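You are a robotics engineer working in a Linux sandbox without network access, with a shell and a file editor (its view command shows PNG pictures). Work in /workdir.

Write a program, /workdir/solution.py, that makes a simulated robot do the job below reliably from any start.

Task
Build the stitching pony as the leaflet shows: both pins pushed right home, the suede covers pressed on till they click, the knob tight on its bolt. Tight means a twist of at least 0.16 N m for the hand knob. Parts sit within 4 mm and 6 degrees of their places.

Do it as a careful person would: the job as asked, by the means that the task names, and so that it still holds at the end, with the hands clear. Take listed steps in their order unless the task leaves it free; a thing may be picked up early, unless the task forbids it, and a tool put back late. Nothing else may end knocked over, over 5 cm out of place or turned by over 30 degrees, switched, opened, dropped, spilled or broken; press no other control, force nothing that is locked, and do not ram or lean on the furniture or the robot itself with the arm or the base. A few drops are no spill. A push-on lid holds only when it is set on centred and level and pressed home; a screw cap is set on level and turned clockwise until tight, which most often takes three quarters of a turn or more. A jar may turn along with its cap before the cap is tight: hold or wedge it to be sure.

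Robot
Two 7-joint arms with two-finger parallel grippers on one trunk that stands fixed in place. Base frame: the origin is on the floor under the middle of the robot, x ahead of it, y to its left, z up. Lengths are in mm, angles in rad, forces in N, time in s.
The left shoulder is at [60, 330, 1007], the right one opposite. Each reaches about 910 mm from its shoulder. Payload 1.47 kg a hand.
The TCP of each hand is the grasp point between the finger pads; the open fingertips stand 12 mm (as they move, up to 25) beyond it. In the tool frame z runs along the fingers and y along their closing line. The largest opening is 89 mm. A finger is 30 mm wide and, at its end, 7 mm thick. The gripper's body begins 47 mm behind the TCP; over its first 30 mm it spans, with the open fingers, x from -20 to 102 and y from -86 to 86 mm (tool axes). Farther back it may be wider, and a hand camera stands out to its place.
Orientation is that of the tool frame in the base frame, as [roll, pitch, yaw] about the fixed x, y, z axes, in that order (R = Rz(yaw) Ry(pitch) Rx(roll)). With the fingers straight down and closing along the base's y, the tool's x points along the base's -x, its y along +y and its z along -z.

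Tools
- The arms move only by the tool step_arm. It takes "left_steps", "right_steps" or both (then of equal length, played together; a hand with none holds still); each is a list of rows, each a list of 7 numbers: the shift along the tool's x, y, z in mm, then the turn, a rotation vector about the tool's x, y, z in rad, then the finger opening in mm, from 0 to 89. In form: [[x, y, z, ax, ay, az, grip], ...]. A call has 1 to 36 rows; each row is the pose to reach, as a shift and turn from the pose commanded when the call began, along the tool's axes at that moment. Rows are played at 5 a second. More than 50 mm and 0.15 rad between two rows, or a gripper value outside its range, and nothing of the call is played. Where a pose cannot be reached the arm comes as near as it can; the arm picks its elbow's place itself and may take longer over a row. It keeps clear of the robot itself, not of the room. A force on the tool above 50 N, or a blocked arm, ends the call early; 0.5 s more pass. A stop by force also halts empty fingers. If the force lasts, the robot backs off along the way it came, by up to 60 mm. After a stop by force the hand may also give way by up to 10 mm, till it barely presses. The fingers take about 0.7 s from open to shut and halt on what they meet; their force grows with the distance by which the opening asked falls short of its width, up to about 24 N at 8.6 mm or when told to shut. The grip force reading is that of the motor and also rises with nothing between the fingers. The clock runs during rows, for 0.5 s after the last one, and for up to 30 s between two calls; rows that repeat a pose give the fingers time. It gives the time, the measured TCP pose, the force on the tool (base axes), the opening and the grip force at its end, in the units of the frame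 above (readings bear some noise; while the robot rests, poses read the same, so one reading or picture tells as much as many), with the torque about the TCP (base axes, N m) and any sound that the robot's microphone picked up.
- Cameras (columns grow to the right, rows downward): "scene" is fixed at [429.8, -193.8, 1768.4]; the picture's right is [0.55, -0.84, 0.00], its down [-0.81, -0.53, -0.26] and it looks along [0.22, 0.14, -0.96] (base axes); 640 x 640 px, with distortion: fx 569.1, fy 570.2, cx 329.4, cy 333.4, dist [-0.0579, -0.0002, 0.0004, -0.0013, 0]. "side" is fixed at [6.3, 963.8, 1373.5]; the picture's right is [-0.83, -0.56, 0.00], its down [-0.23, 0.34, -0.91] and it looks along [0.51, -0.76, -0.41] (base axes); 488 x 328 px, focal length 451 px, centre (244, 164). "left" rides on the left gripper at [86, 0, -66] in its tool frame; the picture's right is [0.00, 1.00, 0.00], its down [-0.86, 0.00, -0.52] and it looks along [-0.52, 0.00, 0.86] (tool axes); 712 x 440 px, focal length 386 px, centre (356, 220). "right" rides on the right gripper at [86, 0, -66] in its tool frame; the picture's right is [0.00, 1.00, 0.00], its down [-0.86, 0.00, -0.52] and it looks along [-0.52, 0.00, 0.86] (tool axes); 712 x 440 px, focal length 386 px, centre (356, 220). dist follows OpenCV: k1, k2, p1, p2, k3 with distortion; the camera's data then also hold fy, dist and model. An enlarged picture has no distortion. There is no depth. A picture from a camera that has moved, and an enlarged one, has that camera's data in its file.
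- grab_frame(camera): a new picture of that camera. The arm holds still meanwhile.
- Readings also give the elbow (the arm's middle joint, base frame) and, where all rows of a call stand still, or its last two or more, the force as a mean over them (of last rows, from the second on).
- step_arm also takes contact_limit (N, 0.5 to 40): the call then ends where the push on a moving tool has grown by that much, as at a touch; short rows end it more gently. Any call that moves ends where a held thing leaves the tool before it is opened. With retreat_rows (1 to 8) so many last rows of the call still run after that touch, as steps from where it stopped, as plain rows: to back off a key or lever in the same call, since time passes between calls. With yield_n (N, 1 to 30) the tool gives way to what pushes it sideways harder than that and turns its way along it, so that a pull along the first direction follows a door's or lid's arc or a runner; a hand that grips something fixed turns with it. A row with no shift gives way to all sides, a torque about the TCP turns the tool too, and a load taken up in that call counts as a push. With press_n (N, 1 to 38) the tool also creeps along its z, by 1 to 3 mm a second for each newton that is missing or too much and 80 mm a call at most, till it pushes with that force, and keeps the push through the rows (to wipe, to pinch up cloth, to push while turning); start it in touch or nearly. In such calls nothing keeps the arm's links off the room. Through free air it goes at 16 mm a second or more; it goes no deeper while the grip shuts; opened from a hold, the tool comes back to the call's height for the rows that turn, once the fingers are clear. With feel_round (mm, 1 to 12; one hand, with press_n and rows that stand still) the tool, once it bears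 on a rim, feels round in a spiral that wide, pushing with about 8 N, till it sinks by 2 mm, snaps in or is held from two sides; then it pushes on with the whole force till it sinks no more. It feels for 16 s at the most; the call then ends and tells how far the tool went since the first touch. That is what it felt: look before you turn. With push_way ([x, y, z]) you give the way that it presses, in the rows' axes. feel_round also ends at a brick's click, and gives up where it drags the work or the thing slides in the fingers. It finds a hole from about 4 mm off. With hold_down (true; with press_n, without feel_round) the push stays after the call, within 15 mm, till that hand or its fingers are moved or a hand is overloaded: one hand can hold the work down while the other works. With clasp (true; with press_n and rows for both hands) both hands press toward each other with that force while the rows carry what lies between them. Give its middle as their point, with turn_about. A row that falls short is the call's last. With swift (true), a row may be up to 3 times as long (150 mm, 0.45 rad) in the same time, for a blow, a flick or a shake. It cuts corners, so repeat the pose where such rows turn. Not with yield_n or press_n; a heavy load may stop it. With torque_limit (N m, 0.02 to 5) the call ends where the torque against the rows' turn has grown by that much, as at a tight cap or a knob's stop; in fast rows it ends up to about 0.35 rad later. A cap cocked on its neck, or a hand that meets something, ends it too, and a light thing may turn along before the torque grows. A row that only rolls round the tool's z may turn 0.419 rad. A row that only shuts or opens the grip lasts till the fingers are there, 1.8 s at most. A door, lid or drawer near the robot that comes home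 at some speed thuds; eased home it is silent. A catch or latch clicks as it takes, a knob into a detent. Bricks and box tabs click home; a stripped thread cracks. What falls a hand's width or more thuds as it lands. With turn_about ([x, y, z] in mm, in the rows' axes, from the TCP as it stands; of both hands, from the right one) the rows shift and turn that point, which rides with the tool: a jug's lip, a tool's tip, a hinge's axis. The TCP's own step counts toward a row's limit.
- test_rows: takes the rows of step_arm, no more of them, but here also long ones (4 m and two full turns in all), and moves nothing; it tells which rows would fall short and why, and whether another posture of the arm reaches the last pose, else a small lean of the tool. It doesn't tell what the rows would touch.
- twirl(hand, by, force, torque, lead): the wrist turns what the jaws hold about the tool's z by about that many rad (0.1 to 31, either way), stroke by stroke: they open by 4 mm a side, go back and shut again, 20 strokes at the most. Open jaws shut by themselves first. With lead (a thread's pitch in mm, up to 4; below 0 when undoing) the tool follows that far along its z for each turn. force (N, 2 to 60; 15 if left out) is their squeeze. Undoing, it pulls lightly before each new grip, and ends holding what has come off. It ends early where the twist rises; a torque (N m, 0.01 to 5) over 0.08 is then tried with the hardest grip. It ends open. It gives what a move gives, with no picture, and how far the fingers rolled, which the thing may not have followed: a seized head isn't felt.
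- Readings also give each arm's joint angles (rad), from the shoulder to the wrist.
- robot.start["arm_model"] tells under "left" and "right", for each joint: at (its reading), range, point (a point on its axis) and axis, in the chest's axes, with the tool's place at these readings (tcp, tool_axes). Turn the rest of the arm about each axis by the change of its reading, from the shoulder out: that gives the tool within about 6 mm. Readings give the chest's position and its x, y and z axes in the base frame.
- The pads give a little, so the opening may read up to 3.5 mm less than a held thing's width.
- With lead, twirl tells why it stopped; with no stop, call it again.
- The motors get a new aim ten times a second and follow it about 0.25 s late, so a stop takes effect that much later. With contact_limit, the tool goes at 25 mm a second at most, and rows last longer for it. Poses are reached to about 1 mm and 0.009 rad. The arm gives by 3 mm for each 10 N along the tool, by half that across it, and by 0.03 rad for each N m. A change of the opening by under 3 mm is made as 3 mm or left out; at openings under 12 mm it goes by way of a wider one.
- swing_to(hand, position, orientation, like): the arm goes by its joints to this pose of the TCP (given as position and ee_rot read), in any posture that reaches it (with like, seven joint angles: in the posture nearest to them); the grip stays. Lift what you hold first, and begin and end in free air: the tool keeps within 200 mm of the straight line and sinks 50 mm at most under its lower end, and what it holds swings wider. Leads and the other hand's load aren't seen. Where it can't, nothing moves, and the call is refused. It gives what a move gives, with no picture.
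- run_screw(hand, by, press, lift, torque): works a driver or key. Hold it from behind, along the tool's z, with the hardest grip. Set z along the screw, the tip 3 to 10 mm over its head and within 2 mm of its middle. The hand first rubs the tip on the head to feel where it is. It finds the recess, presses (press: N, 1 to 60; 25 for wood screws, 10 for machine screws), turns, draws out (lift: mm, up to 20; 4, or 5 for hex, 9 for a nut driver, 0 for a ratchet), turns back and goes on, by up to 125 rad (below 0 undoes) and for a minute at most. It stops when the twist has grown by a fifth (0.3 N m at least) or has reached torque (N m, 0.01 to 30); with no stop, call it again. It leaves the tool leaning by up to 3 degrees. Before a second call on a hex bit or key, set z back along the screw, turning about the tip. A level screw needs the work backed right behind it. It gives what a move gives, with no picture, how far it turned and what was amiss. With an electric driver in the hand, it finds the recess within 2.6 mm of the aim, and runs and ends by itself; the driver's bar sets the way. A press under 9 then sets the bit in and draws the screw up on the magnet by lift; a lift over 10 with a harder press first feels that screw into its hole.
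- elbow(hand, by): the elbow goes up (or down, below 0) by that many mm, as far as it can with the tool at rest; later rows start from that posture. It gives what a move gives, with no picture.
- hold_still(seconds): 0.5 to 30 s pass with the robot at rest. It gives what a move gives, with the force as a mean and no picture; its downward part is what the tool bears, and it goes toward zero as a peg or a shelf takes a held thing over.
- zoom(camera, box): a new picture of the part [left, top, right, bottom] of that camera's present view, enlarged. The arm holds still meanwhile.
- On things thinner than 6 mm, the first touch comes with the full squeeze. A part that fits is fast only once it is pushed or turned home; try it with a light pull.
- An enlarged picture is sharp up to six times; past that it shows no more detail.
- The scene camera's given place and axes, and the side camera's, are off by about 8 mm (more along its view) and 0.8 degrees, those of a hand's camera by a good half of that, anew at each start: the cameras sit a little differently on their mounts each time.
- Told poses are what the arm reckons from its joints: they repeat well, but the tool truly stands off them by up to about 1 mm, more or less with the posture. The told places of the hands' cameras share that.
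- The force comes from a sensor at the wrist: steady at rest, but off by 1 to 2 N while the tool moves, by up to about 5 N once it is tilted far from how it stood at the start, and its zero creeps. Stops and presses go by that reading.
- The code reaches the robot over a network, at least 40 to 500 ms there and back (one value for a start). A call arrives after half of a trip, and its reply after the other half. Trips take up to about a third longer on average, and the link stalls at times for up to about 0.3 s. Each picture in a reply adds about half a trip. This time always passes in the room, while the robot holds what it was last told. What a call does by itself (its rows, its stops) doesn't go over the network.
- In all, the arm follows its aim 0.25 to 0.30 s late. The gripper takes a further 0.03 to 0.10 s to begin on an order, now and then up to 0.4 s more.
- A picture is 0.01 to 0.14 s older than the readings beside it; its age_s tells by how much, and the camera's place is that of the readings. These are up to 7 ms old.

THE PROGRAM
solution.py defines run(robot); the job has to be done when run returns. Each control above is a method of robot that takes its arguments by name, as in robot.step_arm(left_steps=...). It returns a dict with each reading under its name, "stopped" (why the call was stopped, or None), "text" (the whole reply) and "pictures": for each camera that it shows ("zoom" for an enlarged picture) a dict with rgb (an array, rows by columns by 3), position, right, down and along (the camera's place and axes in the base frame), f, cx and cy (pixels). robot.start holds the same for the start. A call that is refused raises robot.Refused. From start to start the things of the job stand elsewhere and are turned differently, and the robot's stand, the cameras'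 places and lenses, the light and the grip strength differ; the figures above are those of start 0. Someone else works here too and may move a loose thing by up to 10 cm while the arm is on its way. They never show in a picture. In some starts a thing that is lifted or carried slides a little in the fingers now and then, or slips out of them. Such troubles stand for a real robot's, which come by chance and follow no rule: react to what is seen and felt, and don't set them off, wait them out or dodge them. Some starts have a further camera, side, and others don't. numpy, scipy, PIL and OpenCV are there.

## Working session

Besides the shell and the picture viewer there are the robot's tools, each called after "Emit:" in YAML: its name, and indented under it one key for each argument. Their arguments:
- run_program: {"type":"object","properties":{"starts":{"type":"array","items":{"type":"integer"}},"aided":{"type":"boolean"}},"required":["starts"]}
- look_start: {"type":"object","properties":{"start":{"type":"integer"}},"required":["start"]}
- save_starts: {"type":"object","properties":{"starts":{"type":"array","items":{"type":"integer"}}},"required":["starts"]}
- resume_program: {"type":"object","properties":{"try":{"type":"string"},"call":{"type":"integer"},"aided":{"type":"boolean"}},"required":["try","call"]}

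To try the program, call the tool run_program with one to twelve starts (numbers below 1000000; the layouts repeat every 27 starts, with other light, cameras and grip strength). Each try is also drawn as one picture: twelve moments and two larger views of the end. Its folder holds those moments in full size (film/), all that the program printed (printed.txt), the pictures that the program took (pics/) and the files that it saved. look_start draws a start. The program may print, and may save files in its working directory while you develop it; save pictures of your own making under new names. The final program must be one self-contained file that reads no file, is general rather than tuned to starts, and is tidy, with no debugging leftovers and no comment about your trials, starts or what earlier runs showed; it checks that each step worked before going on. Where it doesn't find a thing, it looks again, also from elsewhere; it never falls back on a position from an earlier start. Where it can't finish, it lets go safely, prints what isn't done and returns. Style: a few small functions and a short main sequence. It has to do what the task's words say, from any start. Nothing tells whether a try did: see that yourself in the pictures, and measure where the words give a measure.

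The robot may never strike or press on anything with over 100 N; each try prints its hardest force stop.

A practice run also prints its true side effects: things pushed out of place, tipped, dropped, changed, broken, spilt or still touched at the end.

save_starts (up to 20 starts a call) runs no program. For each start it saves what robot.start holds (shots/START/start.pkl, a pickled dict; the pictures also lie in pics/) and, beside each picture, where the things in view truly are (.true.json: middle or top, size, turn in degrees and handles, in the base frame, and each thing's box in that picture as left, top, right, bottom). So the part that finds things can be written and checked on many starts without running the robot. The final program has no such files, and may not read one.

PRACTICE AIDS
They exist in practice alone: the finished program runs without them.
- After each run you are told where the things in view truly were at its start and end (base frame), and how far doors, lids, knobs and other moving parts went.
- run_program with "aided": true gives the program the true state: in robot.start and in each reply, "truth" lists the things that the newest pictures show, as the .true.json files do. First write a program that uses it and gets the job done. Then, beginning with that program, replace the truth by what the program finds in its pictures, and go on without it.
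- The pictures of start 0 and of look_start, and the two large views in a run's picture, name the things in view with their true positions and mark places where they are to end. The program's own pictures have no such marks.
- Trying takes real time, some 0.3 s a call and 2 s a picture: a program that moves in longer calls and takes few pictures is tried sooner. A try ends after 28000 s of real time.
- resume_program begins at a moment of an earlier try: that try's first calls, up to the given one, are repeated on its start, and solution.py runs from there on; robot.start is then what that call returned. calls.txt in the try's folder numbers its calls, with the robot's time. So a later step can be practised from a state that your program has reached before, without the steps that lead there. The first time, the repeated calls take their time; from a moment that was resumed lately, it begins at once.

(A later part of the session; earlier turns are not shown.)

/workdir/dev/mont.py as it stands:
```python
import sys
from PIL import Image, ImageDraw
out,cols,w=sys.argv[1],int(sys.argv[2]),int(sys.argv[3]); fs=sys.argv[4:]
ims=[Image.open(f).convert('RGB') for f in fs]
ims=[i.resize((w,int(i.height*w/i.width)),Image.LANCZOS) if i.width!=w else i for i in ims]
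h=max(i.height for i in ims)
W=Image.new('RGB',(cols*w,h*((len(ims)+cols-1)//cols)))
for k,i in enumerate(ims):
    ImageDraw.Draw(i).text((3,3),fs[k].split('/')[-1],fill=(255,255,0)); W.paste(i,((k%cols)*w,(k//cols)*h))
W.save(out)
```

```bash
cd /workdir && for s in 0; do echo "=== $s"; awk '/INSTALL cover/{p=1} /INSTALL bolt/{p=0} p' runs/036_start$s/log.txt | grep -v "recheck base\|recheck jaw\|CONTACT" | cut -c1-180 | head -130; done
```

```text
=== 0
[353 527s c94] INSTALL cover
[353 527s c94]  LOCATE cover
[360 541s c95]   find cover [698.1 166.3 752.9] up [0.98, -0.19, 0.11] 0.86 2 views true[ 0.1 -0.7 -1.1]
[360 541s c97]  grip cover left price 6.3 w 54.5 z [-0.03, 0.22, -0.98] -> [0.0, -1.0, 0.0] local [17.9 -0.  22. ]
[363 549s c97]  recheck cover d[-0.9  0.3 -0.2] r[ 0.2  0.1 -0.3] share 0.83/230 1 views true[-0.8 -0.4 -1.4]
[366 554s c97]   width 52.8 F [-0.4  0.5 -0.7]
[368 557s c97]  load cover tool d [ 0.  -0.   0.3] r [ 0.   0.1 -0. ] share 0.85/212 1 views true[-0.4  1.3 -1.6]
[368 557s c97]  PUT cover
[376 567s c98]   load cover tool d [ 2. -0. -2.] r [-0.3  0.7 -0.3] share 0.87/394 3 views true[-1.   0.  -0.7]
[378 575s c98]   push 10 short 0.1 side [ 0.8 -0.5 -0. ] F [-0.7  0.9  1.1] w 54.8 stopped
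[381 575s c99]   load cover tool d [-1.3 -0.3 -0.4] r [ 0.3 -1.  -0.3] share 0.89/259 3 views true[-0.6 -0.4  0.6]
[382 580s c99]     > heard: snap
[382 580s c99]   push 32 short -0.8 side [1.1 0.3 0. ] F [-3.8  4.8 18.7] w 54.8 FREE
[387 583s c100]   recheck cover d[-0.7  1.1 -0. ] r[-0.   0.1  0.5] share 0.91/270 3 views true[-0.6 -0.7 -0.8]
[387 583s c100]   rest cover short -0.1 fast True
[387 583s c100] INSTALL cover
[387 583s c100]  LOCATE cover
[394 595s c102]   find cover [806.  194.9 756.6] up [0.97, 0.26, -0.03] 0.48 2 views true[-38.   53.9   9.6]
[403 610s c105]   find cover [843.1 142.1 749.7] up [0.95, -0.01, -0.32] 0.75 4 views true[-0.9  1.1  2.7]
[407 617s c106]   find cover [842.4 143.1 746.6] up [0.99, -0.0, -0.12] 0.76 2 views true[-1.6  2.1 -0.4]
[407 617s c106]  grip cover left price 6.8 w 54.5 z [0.45, -0.65, -0.61] -> [0.0, -0.7, -0.71] local [21.1  0.  19.2]
[411 622s c106]  recheck cover d[ 0.4 -0.9  0.6] r[ 0.1  0.  -0.1] share 0.72/176 1 views true[-1.2  1.2  0.2]
[414 627s c106]   width 52.8 F [0.1 0.8 0.9]
[416 629s c106]  load cover tool d [-0.6  0.  -0.6] r [ 0.  -0.3 -0. ] share 0.71/107 1 views true[-1.7  1.3  0.3]
[416 629s c106]  PUT cover
[424 640s c107]   load cover tool d [-0.6 -0.2 -0.1] r [ 0.3 -5.8  0.8] share 0.69/442 3 views true[-1.1 -0.6  3.4]
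[426 646s c107]   push 10 short 23.5 side [0.1 0.1 0. ] F [ 0.  -0.2  0.3] w 52.8 stopped
[430 647s c109]   load cover tool d [-0.1 -0.  -0.1] r [ 0.  -0.5 -0. ] share 0.68/384 3 views true[-0.2 -1.   3.1]
[432 651s c109]   push 10 short 23.2 side [ 0.3 -0.5 -0. ] F [ 0.  -0.1  0.8] w 52.8 stopped
[436 652s c110]   load cover tool d [-0.  0.  0.] r [-0. -0. -0.] share 0.70/382 3 views true[-0.9 -0.5  2.9]
[438 657s c110]   push 10 short 23.6 side [ 0.4 -0.6 -0. ] F [-0.2  0.2  0.5] w 52.8 stopped
[442 658s c111]   load cover tool d [ 0.7  0.1 -1.6] r [-0.4 -6.4 -0.7] share 0.68/440 3 views true[-0.3  0.5  4. ]
[444 664s c111]   push 10 short 24.3 side [-0.4 -0.4  0. ] F [-0.2  0.1  1.1] w 52.8 stopped
[448 665s c112]   load cover tool d [-0.3  0.   0.1] r [-0.1 -0.2 -0. ] share 0.69/386 3 views true[-0.9  0.5  4.5]
[450 670s c112]   push 10 short 24.4 side [ 0.3  0.1 -0. ] F [-0.7  0.3  0.5] w 52.8 stopped
[454 671s c113]   load cover tool d [ 2.2 -0.   4. ] r [-0.2  5.3 -0.2] share 0.76/340 3 views true[-0.6  0.4 -0.2]
[456 677s c113]   push 10 short 19.7 side [ 0.4 -0.3 -0. ] F [0.1 0.3 0.2] w 52.8 stopped
[460 678s c114]   load cover tool d [ 0.4  0.  -0.4] r [ 0.2  3.  -0.3] share 0.72/372 3 views true[-0.3  0.1 -0.6]
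[462 683s c115]   push 10 short 20.2 side [ 0.3 -0.2 -0. ] F [-0.2  0.   1. ] w 52.8 stopped
[466 684s c116]   load cover tool d [-0.   0.   0.1] r [-0.  -0.2 -0. ] share 0.66/362 3 views true[-0.6  0.7 -0.4]
[468 689s c116]   push 10 short 20.0 side [ 0.8 -0.9  0. ] F [-0.8  0.1  0.8] w 52.8 stopped
[472 690s c117]   load cover tool d [ 0.2 -0.  -0.1] r [ 0.   0.5 -0. ] share 0.69/378 3 views true[-0.9  0.7 -0.4]
[474 695s c117]   push 10 short 19.8 side [ 0.6 -0.8  0. ] F [-0.6  0.   0.6] w 52.8 stopped
[478 696s c118]   load cover tool d [ 0.2 -0.  -0.1] r [ 0.   0.1 -0. ] share 0.72/384 3 views true[-0.   1.  -0.5]
[480 701s c118]   push 10 short 19.8 side [ 0.4 -0.9  0. ] F [-0.8  0.3  0.5] w 52.8 stopped
[484 702s c119]   load cover tool d [-0.1 -0.   0.1] r [ 0.  -0.1  0. ] share 0.69/353 3 views true[-0.3  0.5 -0.4]
[486 707s c119]   push 10 short 19.7 side [-0.1 -0.8 -0. ] F [ 0.  -0.1  0.7] w 52.8 stopped
[490 708s c120]   load cover tool d [-0.1 -0.   0. ] r [ 0.   0.1 -0. ] share 0.70/384 3 views true[-1.1  0.4 -0.6]
[492 713s c120]   push 10 short 19.9 side [-0.1 -0.6 -0. ] F [0.  0.4 0.4] w 52.8 stopped
[496 714s c122]   load cover tool d [0. 0. 0.] r [ 0.  0. -0.] share 0.71/341 3 views true[-0.   1.1 -0.6]
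[498 719s c122]   push 10 short 19.9 side [-0.3 -0.5 -0. ] F [-0.4 -0.1  0.7] w 52.8 stopped
[500 722s c122] PRINT Starting this step afresh: the cover doesn't go in
[500 722s c122] CLEAR_HANDS
[504 731s c122]  SET_DOWN
[504 731s c122]   PUT cover STAGE [639.3 255.9 756.2] up[1. 0. 0.]
[508 737s c122]    load cover tool d [-1.  -0.  -4.2] r [-0.1 -6.1  0.1] share 0.89/109 1 views true[-4.   0.4  2.7]
[510 740s c122]    push 6 short 3.6 side [-0.9 -0.3  0. ] F [-0.3  0.3  0. ] w 52.8 stopped
[511 740s c123]    load cover tool d [0.1 0.  0.1] r [ 0.   0.7 -0. ] share 0.92/109 1 views true[-4.3  1.1  3. ]
[513 743s c123]    rest cover short 3.7 fast False
[515 748s c123] LOCATE base
[520 755s c124]  find base [605.8 -12.8 851.2] up [-0.0, -0.0, 1.0] 0.84 2 views true[ 0.8 -0.8 82.2]
[520 755s c124] INSTALL cover
[520 755s c124]  LOCATE cover
[528 769s c125]   find cover [627.5 258.8 756.8] up [0.99, 0.0, -0.11] 0.80 2 views true[-2.5  1.8  0.8]
[528 769s c126]  grip cover left price 5.5 w 54.5 z [0.75, -0.2, -0.63] -> [-0.0, -0.7, -0.71] local [21.1  0.  19.2]
[532 775s c126]  recheck cover d[ 0.4 -0.5  0.3] r[-0.   0.1  0.2] share 0.85/148 1 views true[-2.   1.4  1.2]
[535 780s c126]   width 53.1 F [-0.2  0.  -0.7]
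[537 783s c127]  load cover tool d [0.  0.  0.2] r [-0.   0.1  0. ] share 0.71/107 1 views true[-3.  -0.2  0.6]
[537 783s c127]  PUT cover
[546 793s c128]   load cover tool d [-0.7 -0.3  0.2] r [ 0.2 -5.4  0.8] share 0.72/445 3 views true[-0.4 -0.8  3.8]
[548 798s c128]   push 10 short 23.1 side [ 1.1 -0.2 -0. ] F [ 0.4 -0.1  1. ] w 53.1 stopped
[552 799s c129]   load cover tool d [ 0.1 -0.  -0.1] r [ 0.  -0.2 -0. ] share 0.71/377 3 views true[-0.9 -0.8  3.9]
[554 804s c129]   push 10 short 23.1 side [ 0.8 -0.3 -0. ] F [-0.3  0.2  0.9] w 53.1 stopped
[558 805s c130]   load cover tool d [-0.1  0.  -0. ] r [-0.  -0.3 -0. ] share 0.73/381 3 views true[-0.8 -0.8  3.1]
[560 809s c130]   push 10 short 23.1 side [ 0.1 -0.3 -0. ] F [-0.3  0.7  0.8] w 53.1 stopped
[564 810s c131]   load cover tool d [ 0.5  0.  -1.6] r [-0.3 -7.2 -0.4] share 0.70/437 3 views true[-0.9  0.2  3.8]
[566 815s c131]   push 10 short 24.2 side [ 0.8 -1.   0. ] F [-0.5  0.   0.8] w 53.1 stopped
[570 816s c132]   load cover tool d [0. 0. 0.] r [-0.   0.5 -0. ] share 0.70/377 3 views true[-0.5  0.7  4.2]
[572 820s c132]   push 10 short 24.2 side [ 0.9 -0.3 -0. ] F [-0.4  0.1  1.1] w 53.1 stopped
[576 822s c133]   load cover tool d [ 0.  0. -0.] r [ 0.  0. -0.] share 0.69/369 3 views true[-0.1  0.5  4.6]
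[578 826s c133]   push 10 short 23.9 side [ 0.5 -0.9  0. ] F [-0.2 -0.1  0.8] w 53.1 stopped
[582 827s c134]   load cover tool d [0. 0. 0.] r [-0.   0.1 -0. ] share 0.70/379 3 views true[-0.2 -0.   4.1]
[584 832s c134]   push 10 short 24.2 side [ 0.5 -0.6  0. ] F [-0.8 -0.3  0.8] w 53.1 stopped
[588 833s c135]   load cover tool d [-0. -0.  0.] r [ 0.   0.1 -0. ] share 0.73/369 3 views true[-0.8 -0.1  4.8]
[590 837s c135]   push 10 short 24.0 side [-0.2 -0.7  0. ] F [0.1 0.2 0.8] w 53.1 stopped
[594 838s c136]   load cover tool d [ 0.1  0.  -0.1] r [-0.  -0.1 -0. ] share 0.69/371 3 views true[-0.3  0.1  3.7]
[596 843s c136]   push 10 short 24.6 side [ 0.1 -0.5  0. ] F [-0.3 -0.2  1.2] w 53.1 stopped
[600 844s c137]   load cover tool d [-0. -0.  0.] r [-0. -0. -0.] share 0.71/381 3 views true[-0.6  0.8  4.1]
[602 848s c137]   push 10 short 24.0 side [-0.2 -0.8  0. ] F [-0.2  0.   0.6] w 53.1 stopped
[606 849s c138]   load cover tool d [-0.  0.  0.] r [ 0.  0. -0.] share 0.73/365 3 views true[-0.3  0.1  4.5]
[608 854s c138]   push 10 short 24.3 side [ 0.4 -0.8  0. ] F [ 0.2 -0.1  0.9] w 53.1 stopped
[612 855s c139]   load cover tool d [-0.1 -0.   0.2] r [-0.   0.1 -0. ] share 0.71/380 3 views true[-0.2 -0.1  4. ]
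[614 859s c139]   push 10 short 24.5 side [ 0.8 -0.3 -0. ] F [-0.8  0.2  0.8] w 53.1 stopped
[618 860s c140]   load cover tool d [-0.  0.  0.] r [-0.  -0.3 -0. ] share 0.70/368 3 views true[-1.1 -0.4  4.7]
[620 865s c140]   push 10 short 24.4 side [ 0.2 -0.6  0. ] F [-0.3  0.2  1.1] w 53.1 stopped
[622 867s c140] PRINT Starting this step afresh: the cover doesn't go in
[622 867s c140] CLEAR_HANDS
[626 876s c140]  SET_DOWN
[626 876s c140]   PUT cover STAGE [ 617.3 -252.1  756.2] up[1. 0. 0.]
[631 883s c140]    load cover tool d [-0.1  0.  -0. ] r [ 0.  -0.3 -0. ] share 0.82/110 1 views true[-4.4  1.3  0.5]
[633 886s c140]    push 6 short 2.1 side [-0.3  0.3  0. ] F [0.4 0.  0. ] w 53.1 stopped
[634 886s c140]    load cover tool d [-0.  0.  0.] r [-0.   0.2 -0. ] share 0.81/110 1 views true[-4.   0.9 -0. ]
[636 889s c140]    rest cover short 1.7 fast False
[639 897s c140] LOCATE base
[644 903s c141]  find base [605.8 -12.8 851.1] up [0.0, -0.0, 1.0] 0.85 2 views true[ 0.8 -0.8 82.1]
[644 903s c141] INSTALL cover
[644 903s c141]  LOCATE cover
[649 910s c142]   find cover [ 609.7 -251.3  758.2] up [0.99, 0.01, 0.1] 0.82 2 views true[ 0.7 -1.3  2.2]
[651 918s c146]  grip cover left price 5.6 w 54.5 z [0.56, -0.16, -0.81] -> [-0.13, -0.48, -0.87] local [21.5 -0.  16.5]
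[656 924s c146]  recheck cover d[ 0.1  1.1 -0.1] r[-0.1 -0.4 -0.3] share 0.86/149 1 views true[ 0.9 -0.2  2.1]
[659 930s c146]   width 53.1 F [0.1 0.4 1.6]
[661 932s c146]  load cover tool d [0.8 0.  1. ] r [ 0.1 -6.5 -0.1] share 0.91/135 1 views true[0.5 0.1 0.4]
[661 932s c146]  PUT cover STAGE [630.7 270.9 756.2] up[1. 0. 0.]
[667 942s c147]   load cover tool d [ 0.1  0.  -0.2] r [ 0.  -0.2 -0. ] share 0.92/110 1 views true[-0.9 -1.3  0.5]
[669 946s c147]   push 6 short 1.5 side [-0.  -0.3  0. ] F [0.  0.4 0.5] w 53.1 stopped
[670 946s c147]   load cover tool d [ 0.1  0.  -0.1] r [ 0.  -0.1 -0. ] share 0.93/110 1 views true[-0.9 -0.4  0.6]
[672 949s c147]   rest cover short 1.4 fast False
[672 949s c147] INSTALL cover
[672 949s c147]  LOCATE cover
[678 956s c148]   find cover [627.2 258.6 756.4] up [1.0, -0.01, 0.06] 0.90 2 views true[-0.8 -0.4  0.4]
[678 956s c148]  grip cover left price 5.7 w 54.5 z [-0.01, -0.06, -1.0] -> [-0.0, -1.0, 0.0] local [17.9 -0.  22. ]
[681 963s c148]  recheck cover d[-0.2  1.7 -0.7] r[-0.1  0.1  0.1] share 0.82/205 1 views true[-1.   1.3 -0.3]
[684 968s c148]   width 53.1 F [-0.5  0.4 -0.2]
[686 970s c149]  load cover tool d [ 3.   0.2 -5.5] r [0.2 0.2 0. ] share 0.78/216 1 views true[0.6 3.1 4. ]
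[686 970s c149]  PUT cover
[696 981s c150]   load cover tool d [-3.1 -0.3  5. ] r [-0.3  3.9 -0.4] share 0.89/475 3 views true[-0.2 -1.4  0.5]
[698 989s c150]   push 10 short 1.0 side [-0.4 -1.5  0. ] F [0.9 0.2 1.1] w 54.8 stopped
[701 989s c151]   load cover tool d [ 1.1 -0.  -1.2] r [ 0.  -0.1 -0. ] share 0.89/228 3 views true[-0.4 -0.9 -1. ]
[702 994s c151]     > heard: snap
[702 994s c151]   push 32 short -1.9 side [ 0.2 -3.1  0. ] F [ 1.2  1.2 18. ] w 54.8 FREE
```

```bash
cd /workdir && ls runs/036_start7/d03[3-6]* runs/036_start0/d0[34][019]*cover* && python3 dev/mont.py /tmp/m.jpg 1 2000 runs/036_start7/d0341_find_cover.jpg runs/036_start0/d0407_find_cover.jpg && cat src/b_parts.py src/c_vision.py
```

```text
runs/036_start0/d0394_find_cover.jpg
runs/036_start0/d0403_find_cover.jpg
runs/036_start0/d0407_find_cover.jpg
runs/036_start0/d0411_re_cover.jpg
runs/036_start0/d0416_load_cover.jpg
runs/036_start0/d0490_load_cover.jpg
runs/036_start0/d0496_load_cover.jpg
runs/036_start7/d0333_re_cover.jpg
runs/036_start7/d0341_find_cover.jpg
runs/036_start7/d0347_re_cover.jpg
runs/036_start7/d0352_load_cover.jpg
runs/036_start7/d0360_load_cover.jpg
runs/036_start7/d0365_load_cover.jpg


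# ---------------------------------------------------------------- the parts and the gripper (mm)

TABLE = 740.0
SIDES = (1, -1)
HALF_TURN = turn(np.pi * Z)


def block(x, y, dx, dy, top, foot=9):
    return box((x - dx / 2, x + dx / 2), (y - dy / 2, y + dy / 2), (foot, top))


def walls(x, y, outer, inner, top, foot=9):
    (a, b), (c, d) = outer, inner
    return [block(x, y + s * (b + d) / 4, a, (b - d) / 2, top, foot) for s in SIDES] + [
        block(x + s * (a + c) / 4, y, (a - c) / 2, d, top, foot) for s in SIDES]


def cradle(x, y, slot, floor):
    return [block(x, y, 8, slot + 8, floor)] + [block(x, y + s * (slot / 2 + 2), 8, 4, floor + 6, floor) for s in SIDES]


def bores(radius, x, y, z):
    return [mark(ring(radius, 0, 12), s * X, (s * x, k * y, z)) for s in SIDES for k in SIDES]


SHAPES = {
    "base": Shape(
        [block(0, 0, 260, 90, 18, 0), *walls(0, 0, (87.1, 75.5), (63.3, 50.7), 57.9, 18)]
        + [block(s * 23.55, 0, 16.2, 50.7, 25.8, 18) for s in SIDES],
        [mark(ring(5.1, 0, 12), Z, (-100, 0, 18)), mark(ring(19, 0), Z, (100, 0, 18))]
        + [mark(ring(5, 0, 12), s * k * X, (s * x, -12 * s, 43)) for s in SIDES for k, x in ((1, 43.55), (-1, 31.65))]),
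    "spacer": Shape([np.r_[block(0, 0, 30, 50, 56, 4), block(0, 0, 28, 48, 0, 0)]], bores(4.8, 15, 12, 25)),
    "jaw": Shape(
        [np.r_[block(0, 0, 16, 50, 130, 4), block(0, 0, 13.4, 47.4, 0, 0)],
         prism([(-8, 130), (8, 130), (22, 164), (22, 170), (6, 170), (-8, 146)], 25),
         np.r_[block(14, 0, 8, 48, 188.5, 170), block(14, 0, 5, 46, 190, 190)]],
        bores(4.8, 8, 12, 17) + [mark(oblong(5.3, 5.3), s * X, (s * 8, 0, 100)) for s in SIDES]),
    "pin": Shape([lathe((8, -20), (9, -19), (9, 0)), lathe((4, 0), (4, 66.5), (1.8, 74))], step=2),
    "cover": Shape([block(0, 0, 14.5, 54.5, 24.4, 0)],
                   [mark(oblong(24.4, 4.5), -Z, 0 * Z)] + [mark([26 * X, -26 * X], s * X, (s * 7.25, 0, 21.3)) for s in SIDES], step=2),
    "bolt": Shape([lathe((6, -10.8), (11, -8), (11, 0)), np.r_[block(0, 0, 10.1, 10.1, 10.8, 0), block(0, 0, 8, 8, 12, 12)],
                   lathe((4, 12), (4, 84.5), (3, 85.5))], step=2),
    "washer": Shape([lathe((13.7, -2.8), (13.7, 2.8))], [mark(ring(4.6, 0), s * Z, s * 2.8 * Z) for s in SIDES], step=2),
    "knob": Shape(
        [lathe((9.5, 0), (9.5, 10)), lathe((15.7, 10), (15.7, 27))]
        + [np.r_[ring(4, 10.1, 16), ring(4, 26.9, 16)] + p for p in ring(14, 0, 6)],
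        [mark(ring(4.2, 0), Z, 27 * Z), mark(ring(4.2, 0), -Z, 0 * Z)], step=2),
    "post": Shape([lathe((4.2, 0), (5, 0.8), (5, 69.2), (4.2, 70))], step=2),
    "wax": Shape([lathe((17.5, 0), (17.9, 1), (17.9, 24), (16, 26))], step=2),
    "reel": Shape([lathe((16.8, 0), (18.5, 2.7), (18.5, 43.3), (16.8, 46))],
                  [mark(ring(r, 0), s * Z, (23 + 23 * s) * Z) for r in (5.4, 9.2) for s in SIDES], step=2),
    "jaw board": Shape(
        [block(0, 0, 240, 260, 9, 0), *walls(-70, 85, (34, 68), (18, 52), 37), *walls(20, 85, (34, 68), (18, 52), 37),
         block(85, 85, 7, 40, 19), block(85, 0, 7, 40, 19), *cradle(-70, -25, 9, 20), *cradle(-20, -25, 9, 20),
         *cradle(-40, -95, 12, 19), *cradle(15, -95, 9, 20)], step=5),
    "parts board": Shape(
        [block(0, 0, 240, 260, 9, 0), *walls(-75, -15, (15, 37), (7, 29), 16), block(0, -15, 7, 7, 15),
         block(80, -15, 28, 28, 29), block(80, 85, 8, 8, 15), *cradle(13, -95, 9, 20), *cradle(63, -95, 9, 20)], step=5),
    "board": Shape([block(0, 0, 240, 260, 9, 0)], step=5),
    "leaflet": Shape([prism([(-141, 0), (141, 0), (0, 268)], 210)], step=12),
    "wall": Shape([box((-500, 1500), (-300, 0), (0, 2000))], step=500),
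}


def fingertip(width):
    """How far the fingertips stand beyond the TCP: they swing forward as they shut."""
    return np.sqrt(55**2 - (width / 2 - 9) ** 2) - 30.2


@functools.cache
def fingers(width):
    tip, y, solids = fingertip(width), width / 2, []
    for s in SIDES:
        solids += [np.vstack([box((-x, x), (s * y, s * (y + 6)), (tip - z,)) for x, z in ((11.5, 0), (14.5, 1.5), (16, 5), (16, 41))]),
                   box((-8.5, 8.5), (s * (y + 6), s * (y + 11)), (tip - 41, tip - 6)),
                   box((-14, 14), (s * (y + 3), s * (y + 20)), (tip - 56, tip - 37))]
    return Shape(solids)


@functools.cache
def palm(width):
    tip, y = fingertip(width), width / 2
    links = [np.r_[box((-14, 14), (s * (y + 3), s * (y + 34)), (tip - 68, tip - 52)),
                   box((-9, 9), (s * 15, s * (y + 41)), (-97, -78))] for s in SIDES]
    body = np.r_[box((-20, 30), (-40, 40), (-47,)), box((-26, 32), (-52, 52), (-80,)), ring(41, -150, 12)]
    camera = prism([(73, -72), (96, -59), (109, -84), (85, -100)], 15)
    strut = prism([(33, -115), (33, -128), (86, -94), (80, -85)], 6)
    wrist = np.r_[ring(41, -150, 12), ring(41, -200, 12)]
    return Shape([*links, body, camera, strut, wrist, box((-57, -28), (-18, 18), (-122, -78))], step=10)


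@functools.cache
def hand_points(width, step):
    return np.r_[fingers(width).spread(step), palm(width).spread(1.6 * step + 4)]


@functools.cache
def fingertips(width):
    points = fingers(width).spread(5)
    return points[points[:, 2] > fingertip(width) - 4]


# ---------------------------------------------------------------- fitting shapes to pictures

def lens():
    return Thing("lens", np.eye(4), Balls(np.zeros((1, 3)), np.zeros(1)))


class View:
    """A picture without distortion. Its lens is a Thing whose pose corrects the camera's told place."""

    def __init__(self, picture, lens, blockers=()):
        self.f, self.lens, self.blockers = picture["f"], lens, list(blockers)
        self.centre, self.colours = np.array([picture["cx"], picture["cy"]]) - 0.5, {}
        axes = np.c_[picture["right"], picture["down"], picture["along"]]
        self.told = pose(Rotation.from_matrix(axes).as_matrix(), picture["position"])
        self.levels = [cv2.GaussianBlur(np.array(picture["rgb"], np.uint8), (0, 0), 0.7)]
        for _ in range(3):
            self.levels.append(cv2.pyrDown(self.levels[-1]))

    @property
    def T(self):
        return self.told @ self.lens.T

    @property
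    def eye(self):
        return self.T[:3, 3]

    def project(self, points):
        local = apply(inv(self.T), points)
        return self.f * local[..., :2] / np.maximum(local[..., 2:], 1) + self.centre, local[..., 2]

    def rays(self, pixels):
        flat = (np.asarray(pixels) - self.centre) / self.f
        return unit(np.concatenate([flat, np.ones_like(flat[..., :1])], -1)) @ self.T[:3, :3].T

    def covers(self, pixels, border=0):
        height, width = self.levels[0].shape[:2]
        u, v = pixels[..., 0], pixels[..., 1]
        return (u > border) & (v > border) & (u < width - 1 - border) & (v < height - 1 - border)


def in_sight(points, eye, things, margin=1.0):
    """Which points no thing hides from the eye."""
    seen, centre = np.ones(len(points), bool), points.mean(0)
    spread, sight = norm(points - centre, axis=1).max(), centre - eye
    for thing in things:
        nearest = eye + sight * np.clip((thing.middle - eye) @ sight / (sight @ sight), 0, 1)
        if norm(thing.middle - nearest) < thing.shape.radius + spread + margin:
            seen &= ~thing.hides(points, eye, margin)
    return seen


def edge_offsets(view, pixels, tangents, reach):
    """How far (px) across each pixel's tangent the likeliest edge lies, and how sure that is."""
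    level = int(np.clip(np.log2(reach / 6), 0, 3))
    scale, normals = 2**level, tangents[:, ::-1] * [1, -1]
    count = int(2 * reach / scale) + 3
    steps = np.arange(-count, count + 1) / 2
    lines = pixels[:, None] / scale + steps[:, None] * normals[:, None]
    profile = np.mean([cv2.remap(view.levels[level], (lines + k * tangents[:, None]).astype(np.float32), None,
                                 cv2.INTER_CUBIC, borderMode=cv2.BORDER_REPLICATE) for k in (-1.5, 0, 1.5)], axis=0)
    slope = norm((profile[:, 2:] - profile[:, :-2]) / (profile.mean(1, keepdims=True) + 25), axis=2)
    before, here, after, steps = slope[:, :-2], slope[:, 1:-1], slope[:, 2:], steps[2:-2]
    merit = ((here >= after) & (here > before)) * np.sqrt(here) * np.exp(-(steps * scale / reach) ** 2)
    best = np.arange(len(pixels)), merit.argmax(1)
    a, b, c = before[best], here[best], after[best]
    offsets = steps[best[1]] + np.clip((a - c) / np.minimum(a - 2 * b + c, -1e-6), -1, 1) / 4
    return offsets * scale, np.clip((b - 0.02) / 0.06, 0, 1) * (merit[best] > 0)


def match_edges(view, thing, reach, others):
    """For the thing's edges in sight: point, direction across, offset (mm), sureness and pixel size (mm)."""
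    pixel, depth = view.project(thing.middle)
    if depth < 20 or not view.covers(pixel, -view.f * thing.shape.radius / depth):
        return None
    edges = thing.shape.outline(apply(inv(thing.T), view.eye))
    points = apply(thing.T, edges[:, :3])
    pixels, depth = view.project(points)
    keep = view.covers(pixels, 4) & (depth > 20)
    if keep.sum() > 2:
        keep &= in_sight(points, view.eye, [other for other in (*others, *view.blockers) if other is not thing])
    if keep.sum() < 3:
        return None
    points, pixels, size = points[keep], pixels[keep], depth[keep] / view.f
    tangents = unit(view.project(points + 0.1 * edges[keep, 3:6] @ thing.T[:3, :3].T)[0] - pixels)
    offsets, sure = edge_offsets(view, pixels, tangents, max(2.5, reach / np.median(size)))
    normals = tangents[:, ::-1] * [1, -1]
    across = np.c_[normals, -((pixels - view.centre) * normals).sum(1) / view.f] @ view.T[:3, :3].T
    return points, across, offsets * size, sure, size


def trust(turns, shifts, T=np.eye(4), lever=(0, 0, 0)):
    """The weight of a pose known to these standard deviations along the axes of T, at this lever from the thing's middle."""
    A = np.kron(np.eye(2), T[:3, :3].T)
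    A[3:, :3] = T[:3, :3].T @ np.cross(np.eye(3), lever).T
    return A.T @ np.diag(np.r_[np.ones(3) * turns, np.ones(3) * shifts] ** -2.0) @ A


def moved(thing, start):
    return np.r_[rotvec(thing.T @ inv(start.T)), thing.middle - start.middle]


LOOSE = trust(0.15, 10)
LEVEL = trust((0.001, 0.001, 0.2), (10, 10, 0.7))
MOUNT = trust(0.015, 8)


def fit(free, views, reaches, others=()):
    """Move the free things and lenses, given with their trust, until their edges lie on the pictures' edges."""
    slots = {thing: slice(6 * k, 6 * k + 6) for k, thing in enumerate(free)}
    starts, prior = {thing: thing.at(thing.T) for thing in free}, block_diag(*free.values())
    bodies = [thing for thing in free if "lens" not in thing.kind]
    for reach in reaches:
        rows = [np.zeros((1, len(prior) + 2))]
        for view, thing in itertools.product(views, bodies):
            if found := match_edges(view, thing, reach, [*others, *bodies]):
                points, across, offsets, sure, size = found
                row, R = np.zeros((len(points), len(prior))), view.told[:3, :3]
                row[:, slots[thing]] = np.c_[np.cross(points - thing.middle, across), across]
                if view.lens in free:
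                    row[:, slots[view.lens]] = -np.c_[np.cross(points - view.eye, across) @ R, across @ R]
                rows.append(np.c_[row, offsets, 0.1 * sure / (0.2**2 + size**2)])
        rows = np.vstack(rows)
        J, offsets, weights = rows[:, :-2], rows[:, -2], rows[:, -1]
        pull, step = prior @ np.concatenate([moved(*pair) for pair in starts.items()]), np.zeros(len(prior))
        for share in (1, 0.6, 0.4, 0.25, 0.25):
            JW = J.T * (weights / (1 + ((offsets - J @ step) / (reach * share)) ** 2) ** 2)
            step = np.linalg.solve(JW @ J + prior, JW @ offsets - pull)
        for thing, slot in slots.items():
            thing.T = shift(step[slot][3:]) @ turn(step[slot][:3], thing.middle) @ thing.T


def confirmed(thing, views, others):
    """For each of the thing's edge samples in sight, how well the pictures confirm it, from 0 to 1."""
    marks = [np.zeros(5)]
    for view in views:
        if found := match_edges(view, thing, 1.2, others):
            _, _, offsets, sure, size = found
            marks.append(sure * np.exp(-((offsets / (0.6 + size)) ** 2)))
    return np.concatenate(marks)


Match = collections.namedtuple("Match", "thing share evidence")


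def best_fit(guesses, views, weight, reaches, others, expected=None):
    """Fit each guess at a thing. Gives the one with the most evidence, and the share of its edges that is confirmed."""
    matches = []
    for guess in guesses:
        fit({guess: weight}, views, reaches, others)
        marks, surprise = confirmed(guess, views, others), moved(guess, expected or guess)
        matches.append(Match(guess, marks.mean(), (marks - 0.45).sum() - surprise @ weight @ surprise))
    return max(matches, key=lambda match: match.evidence)
```

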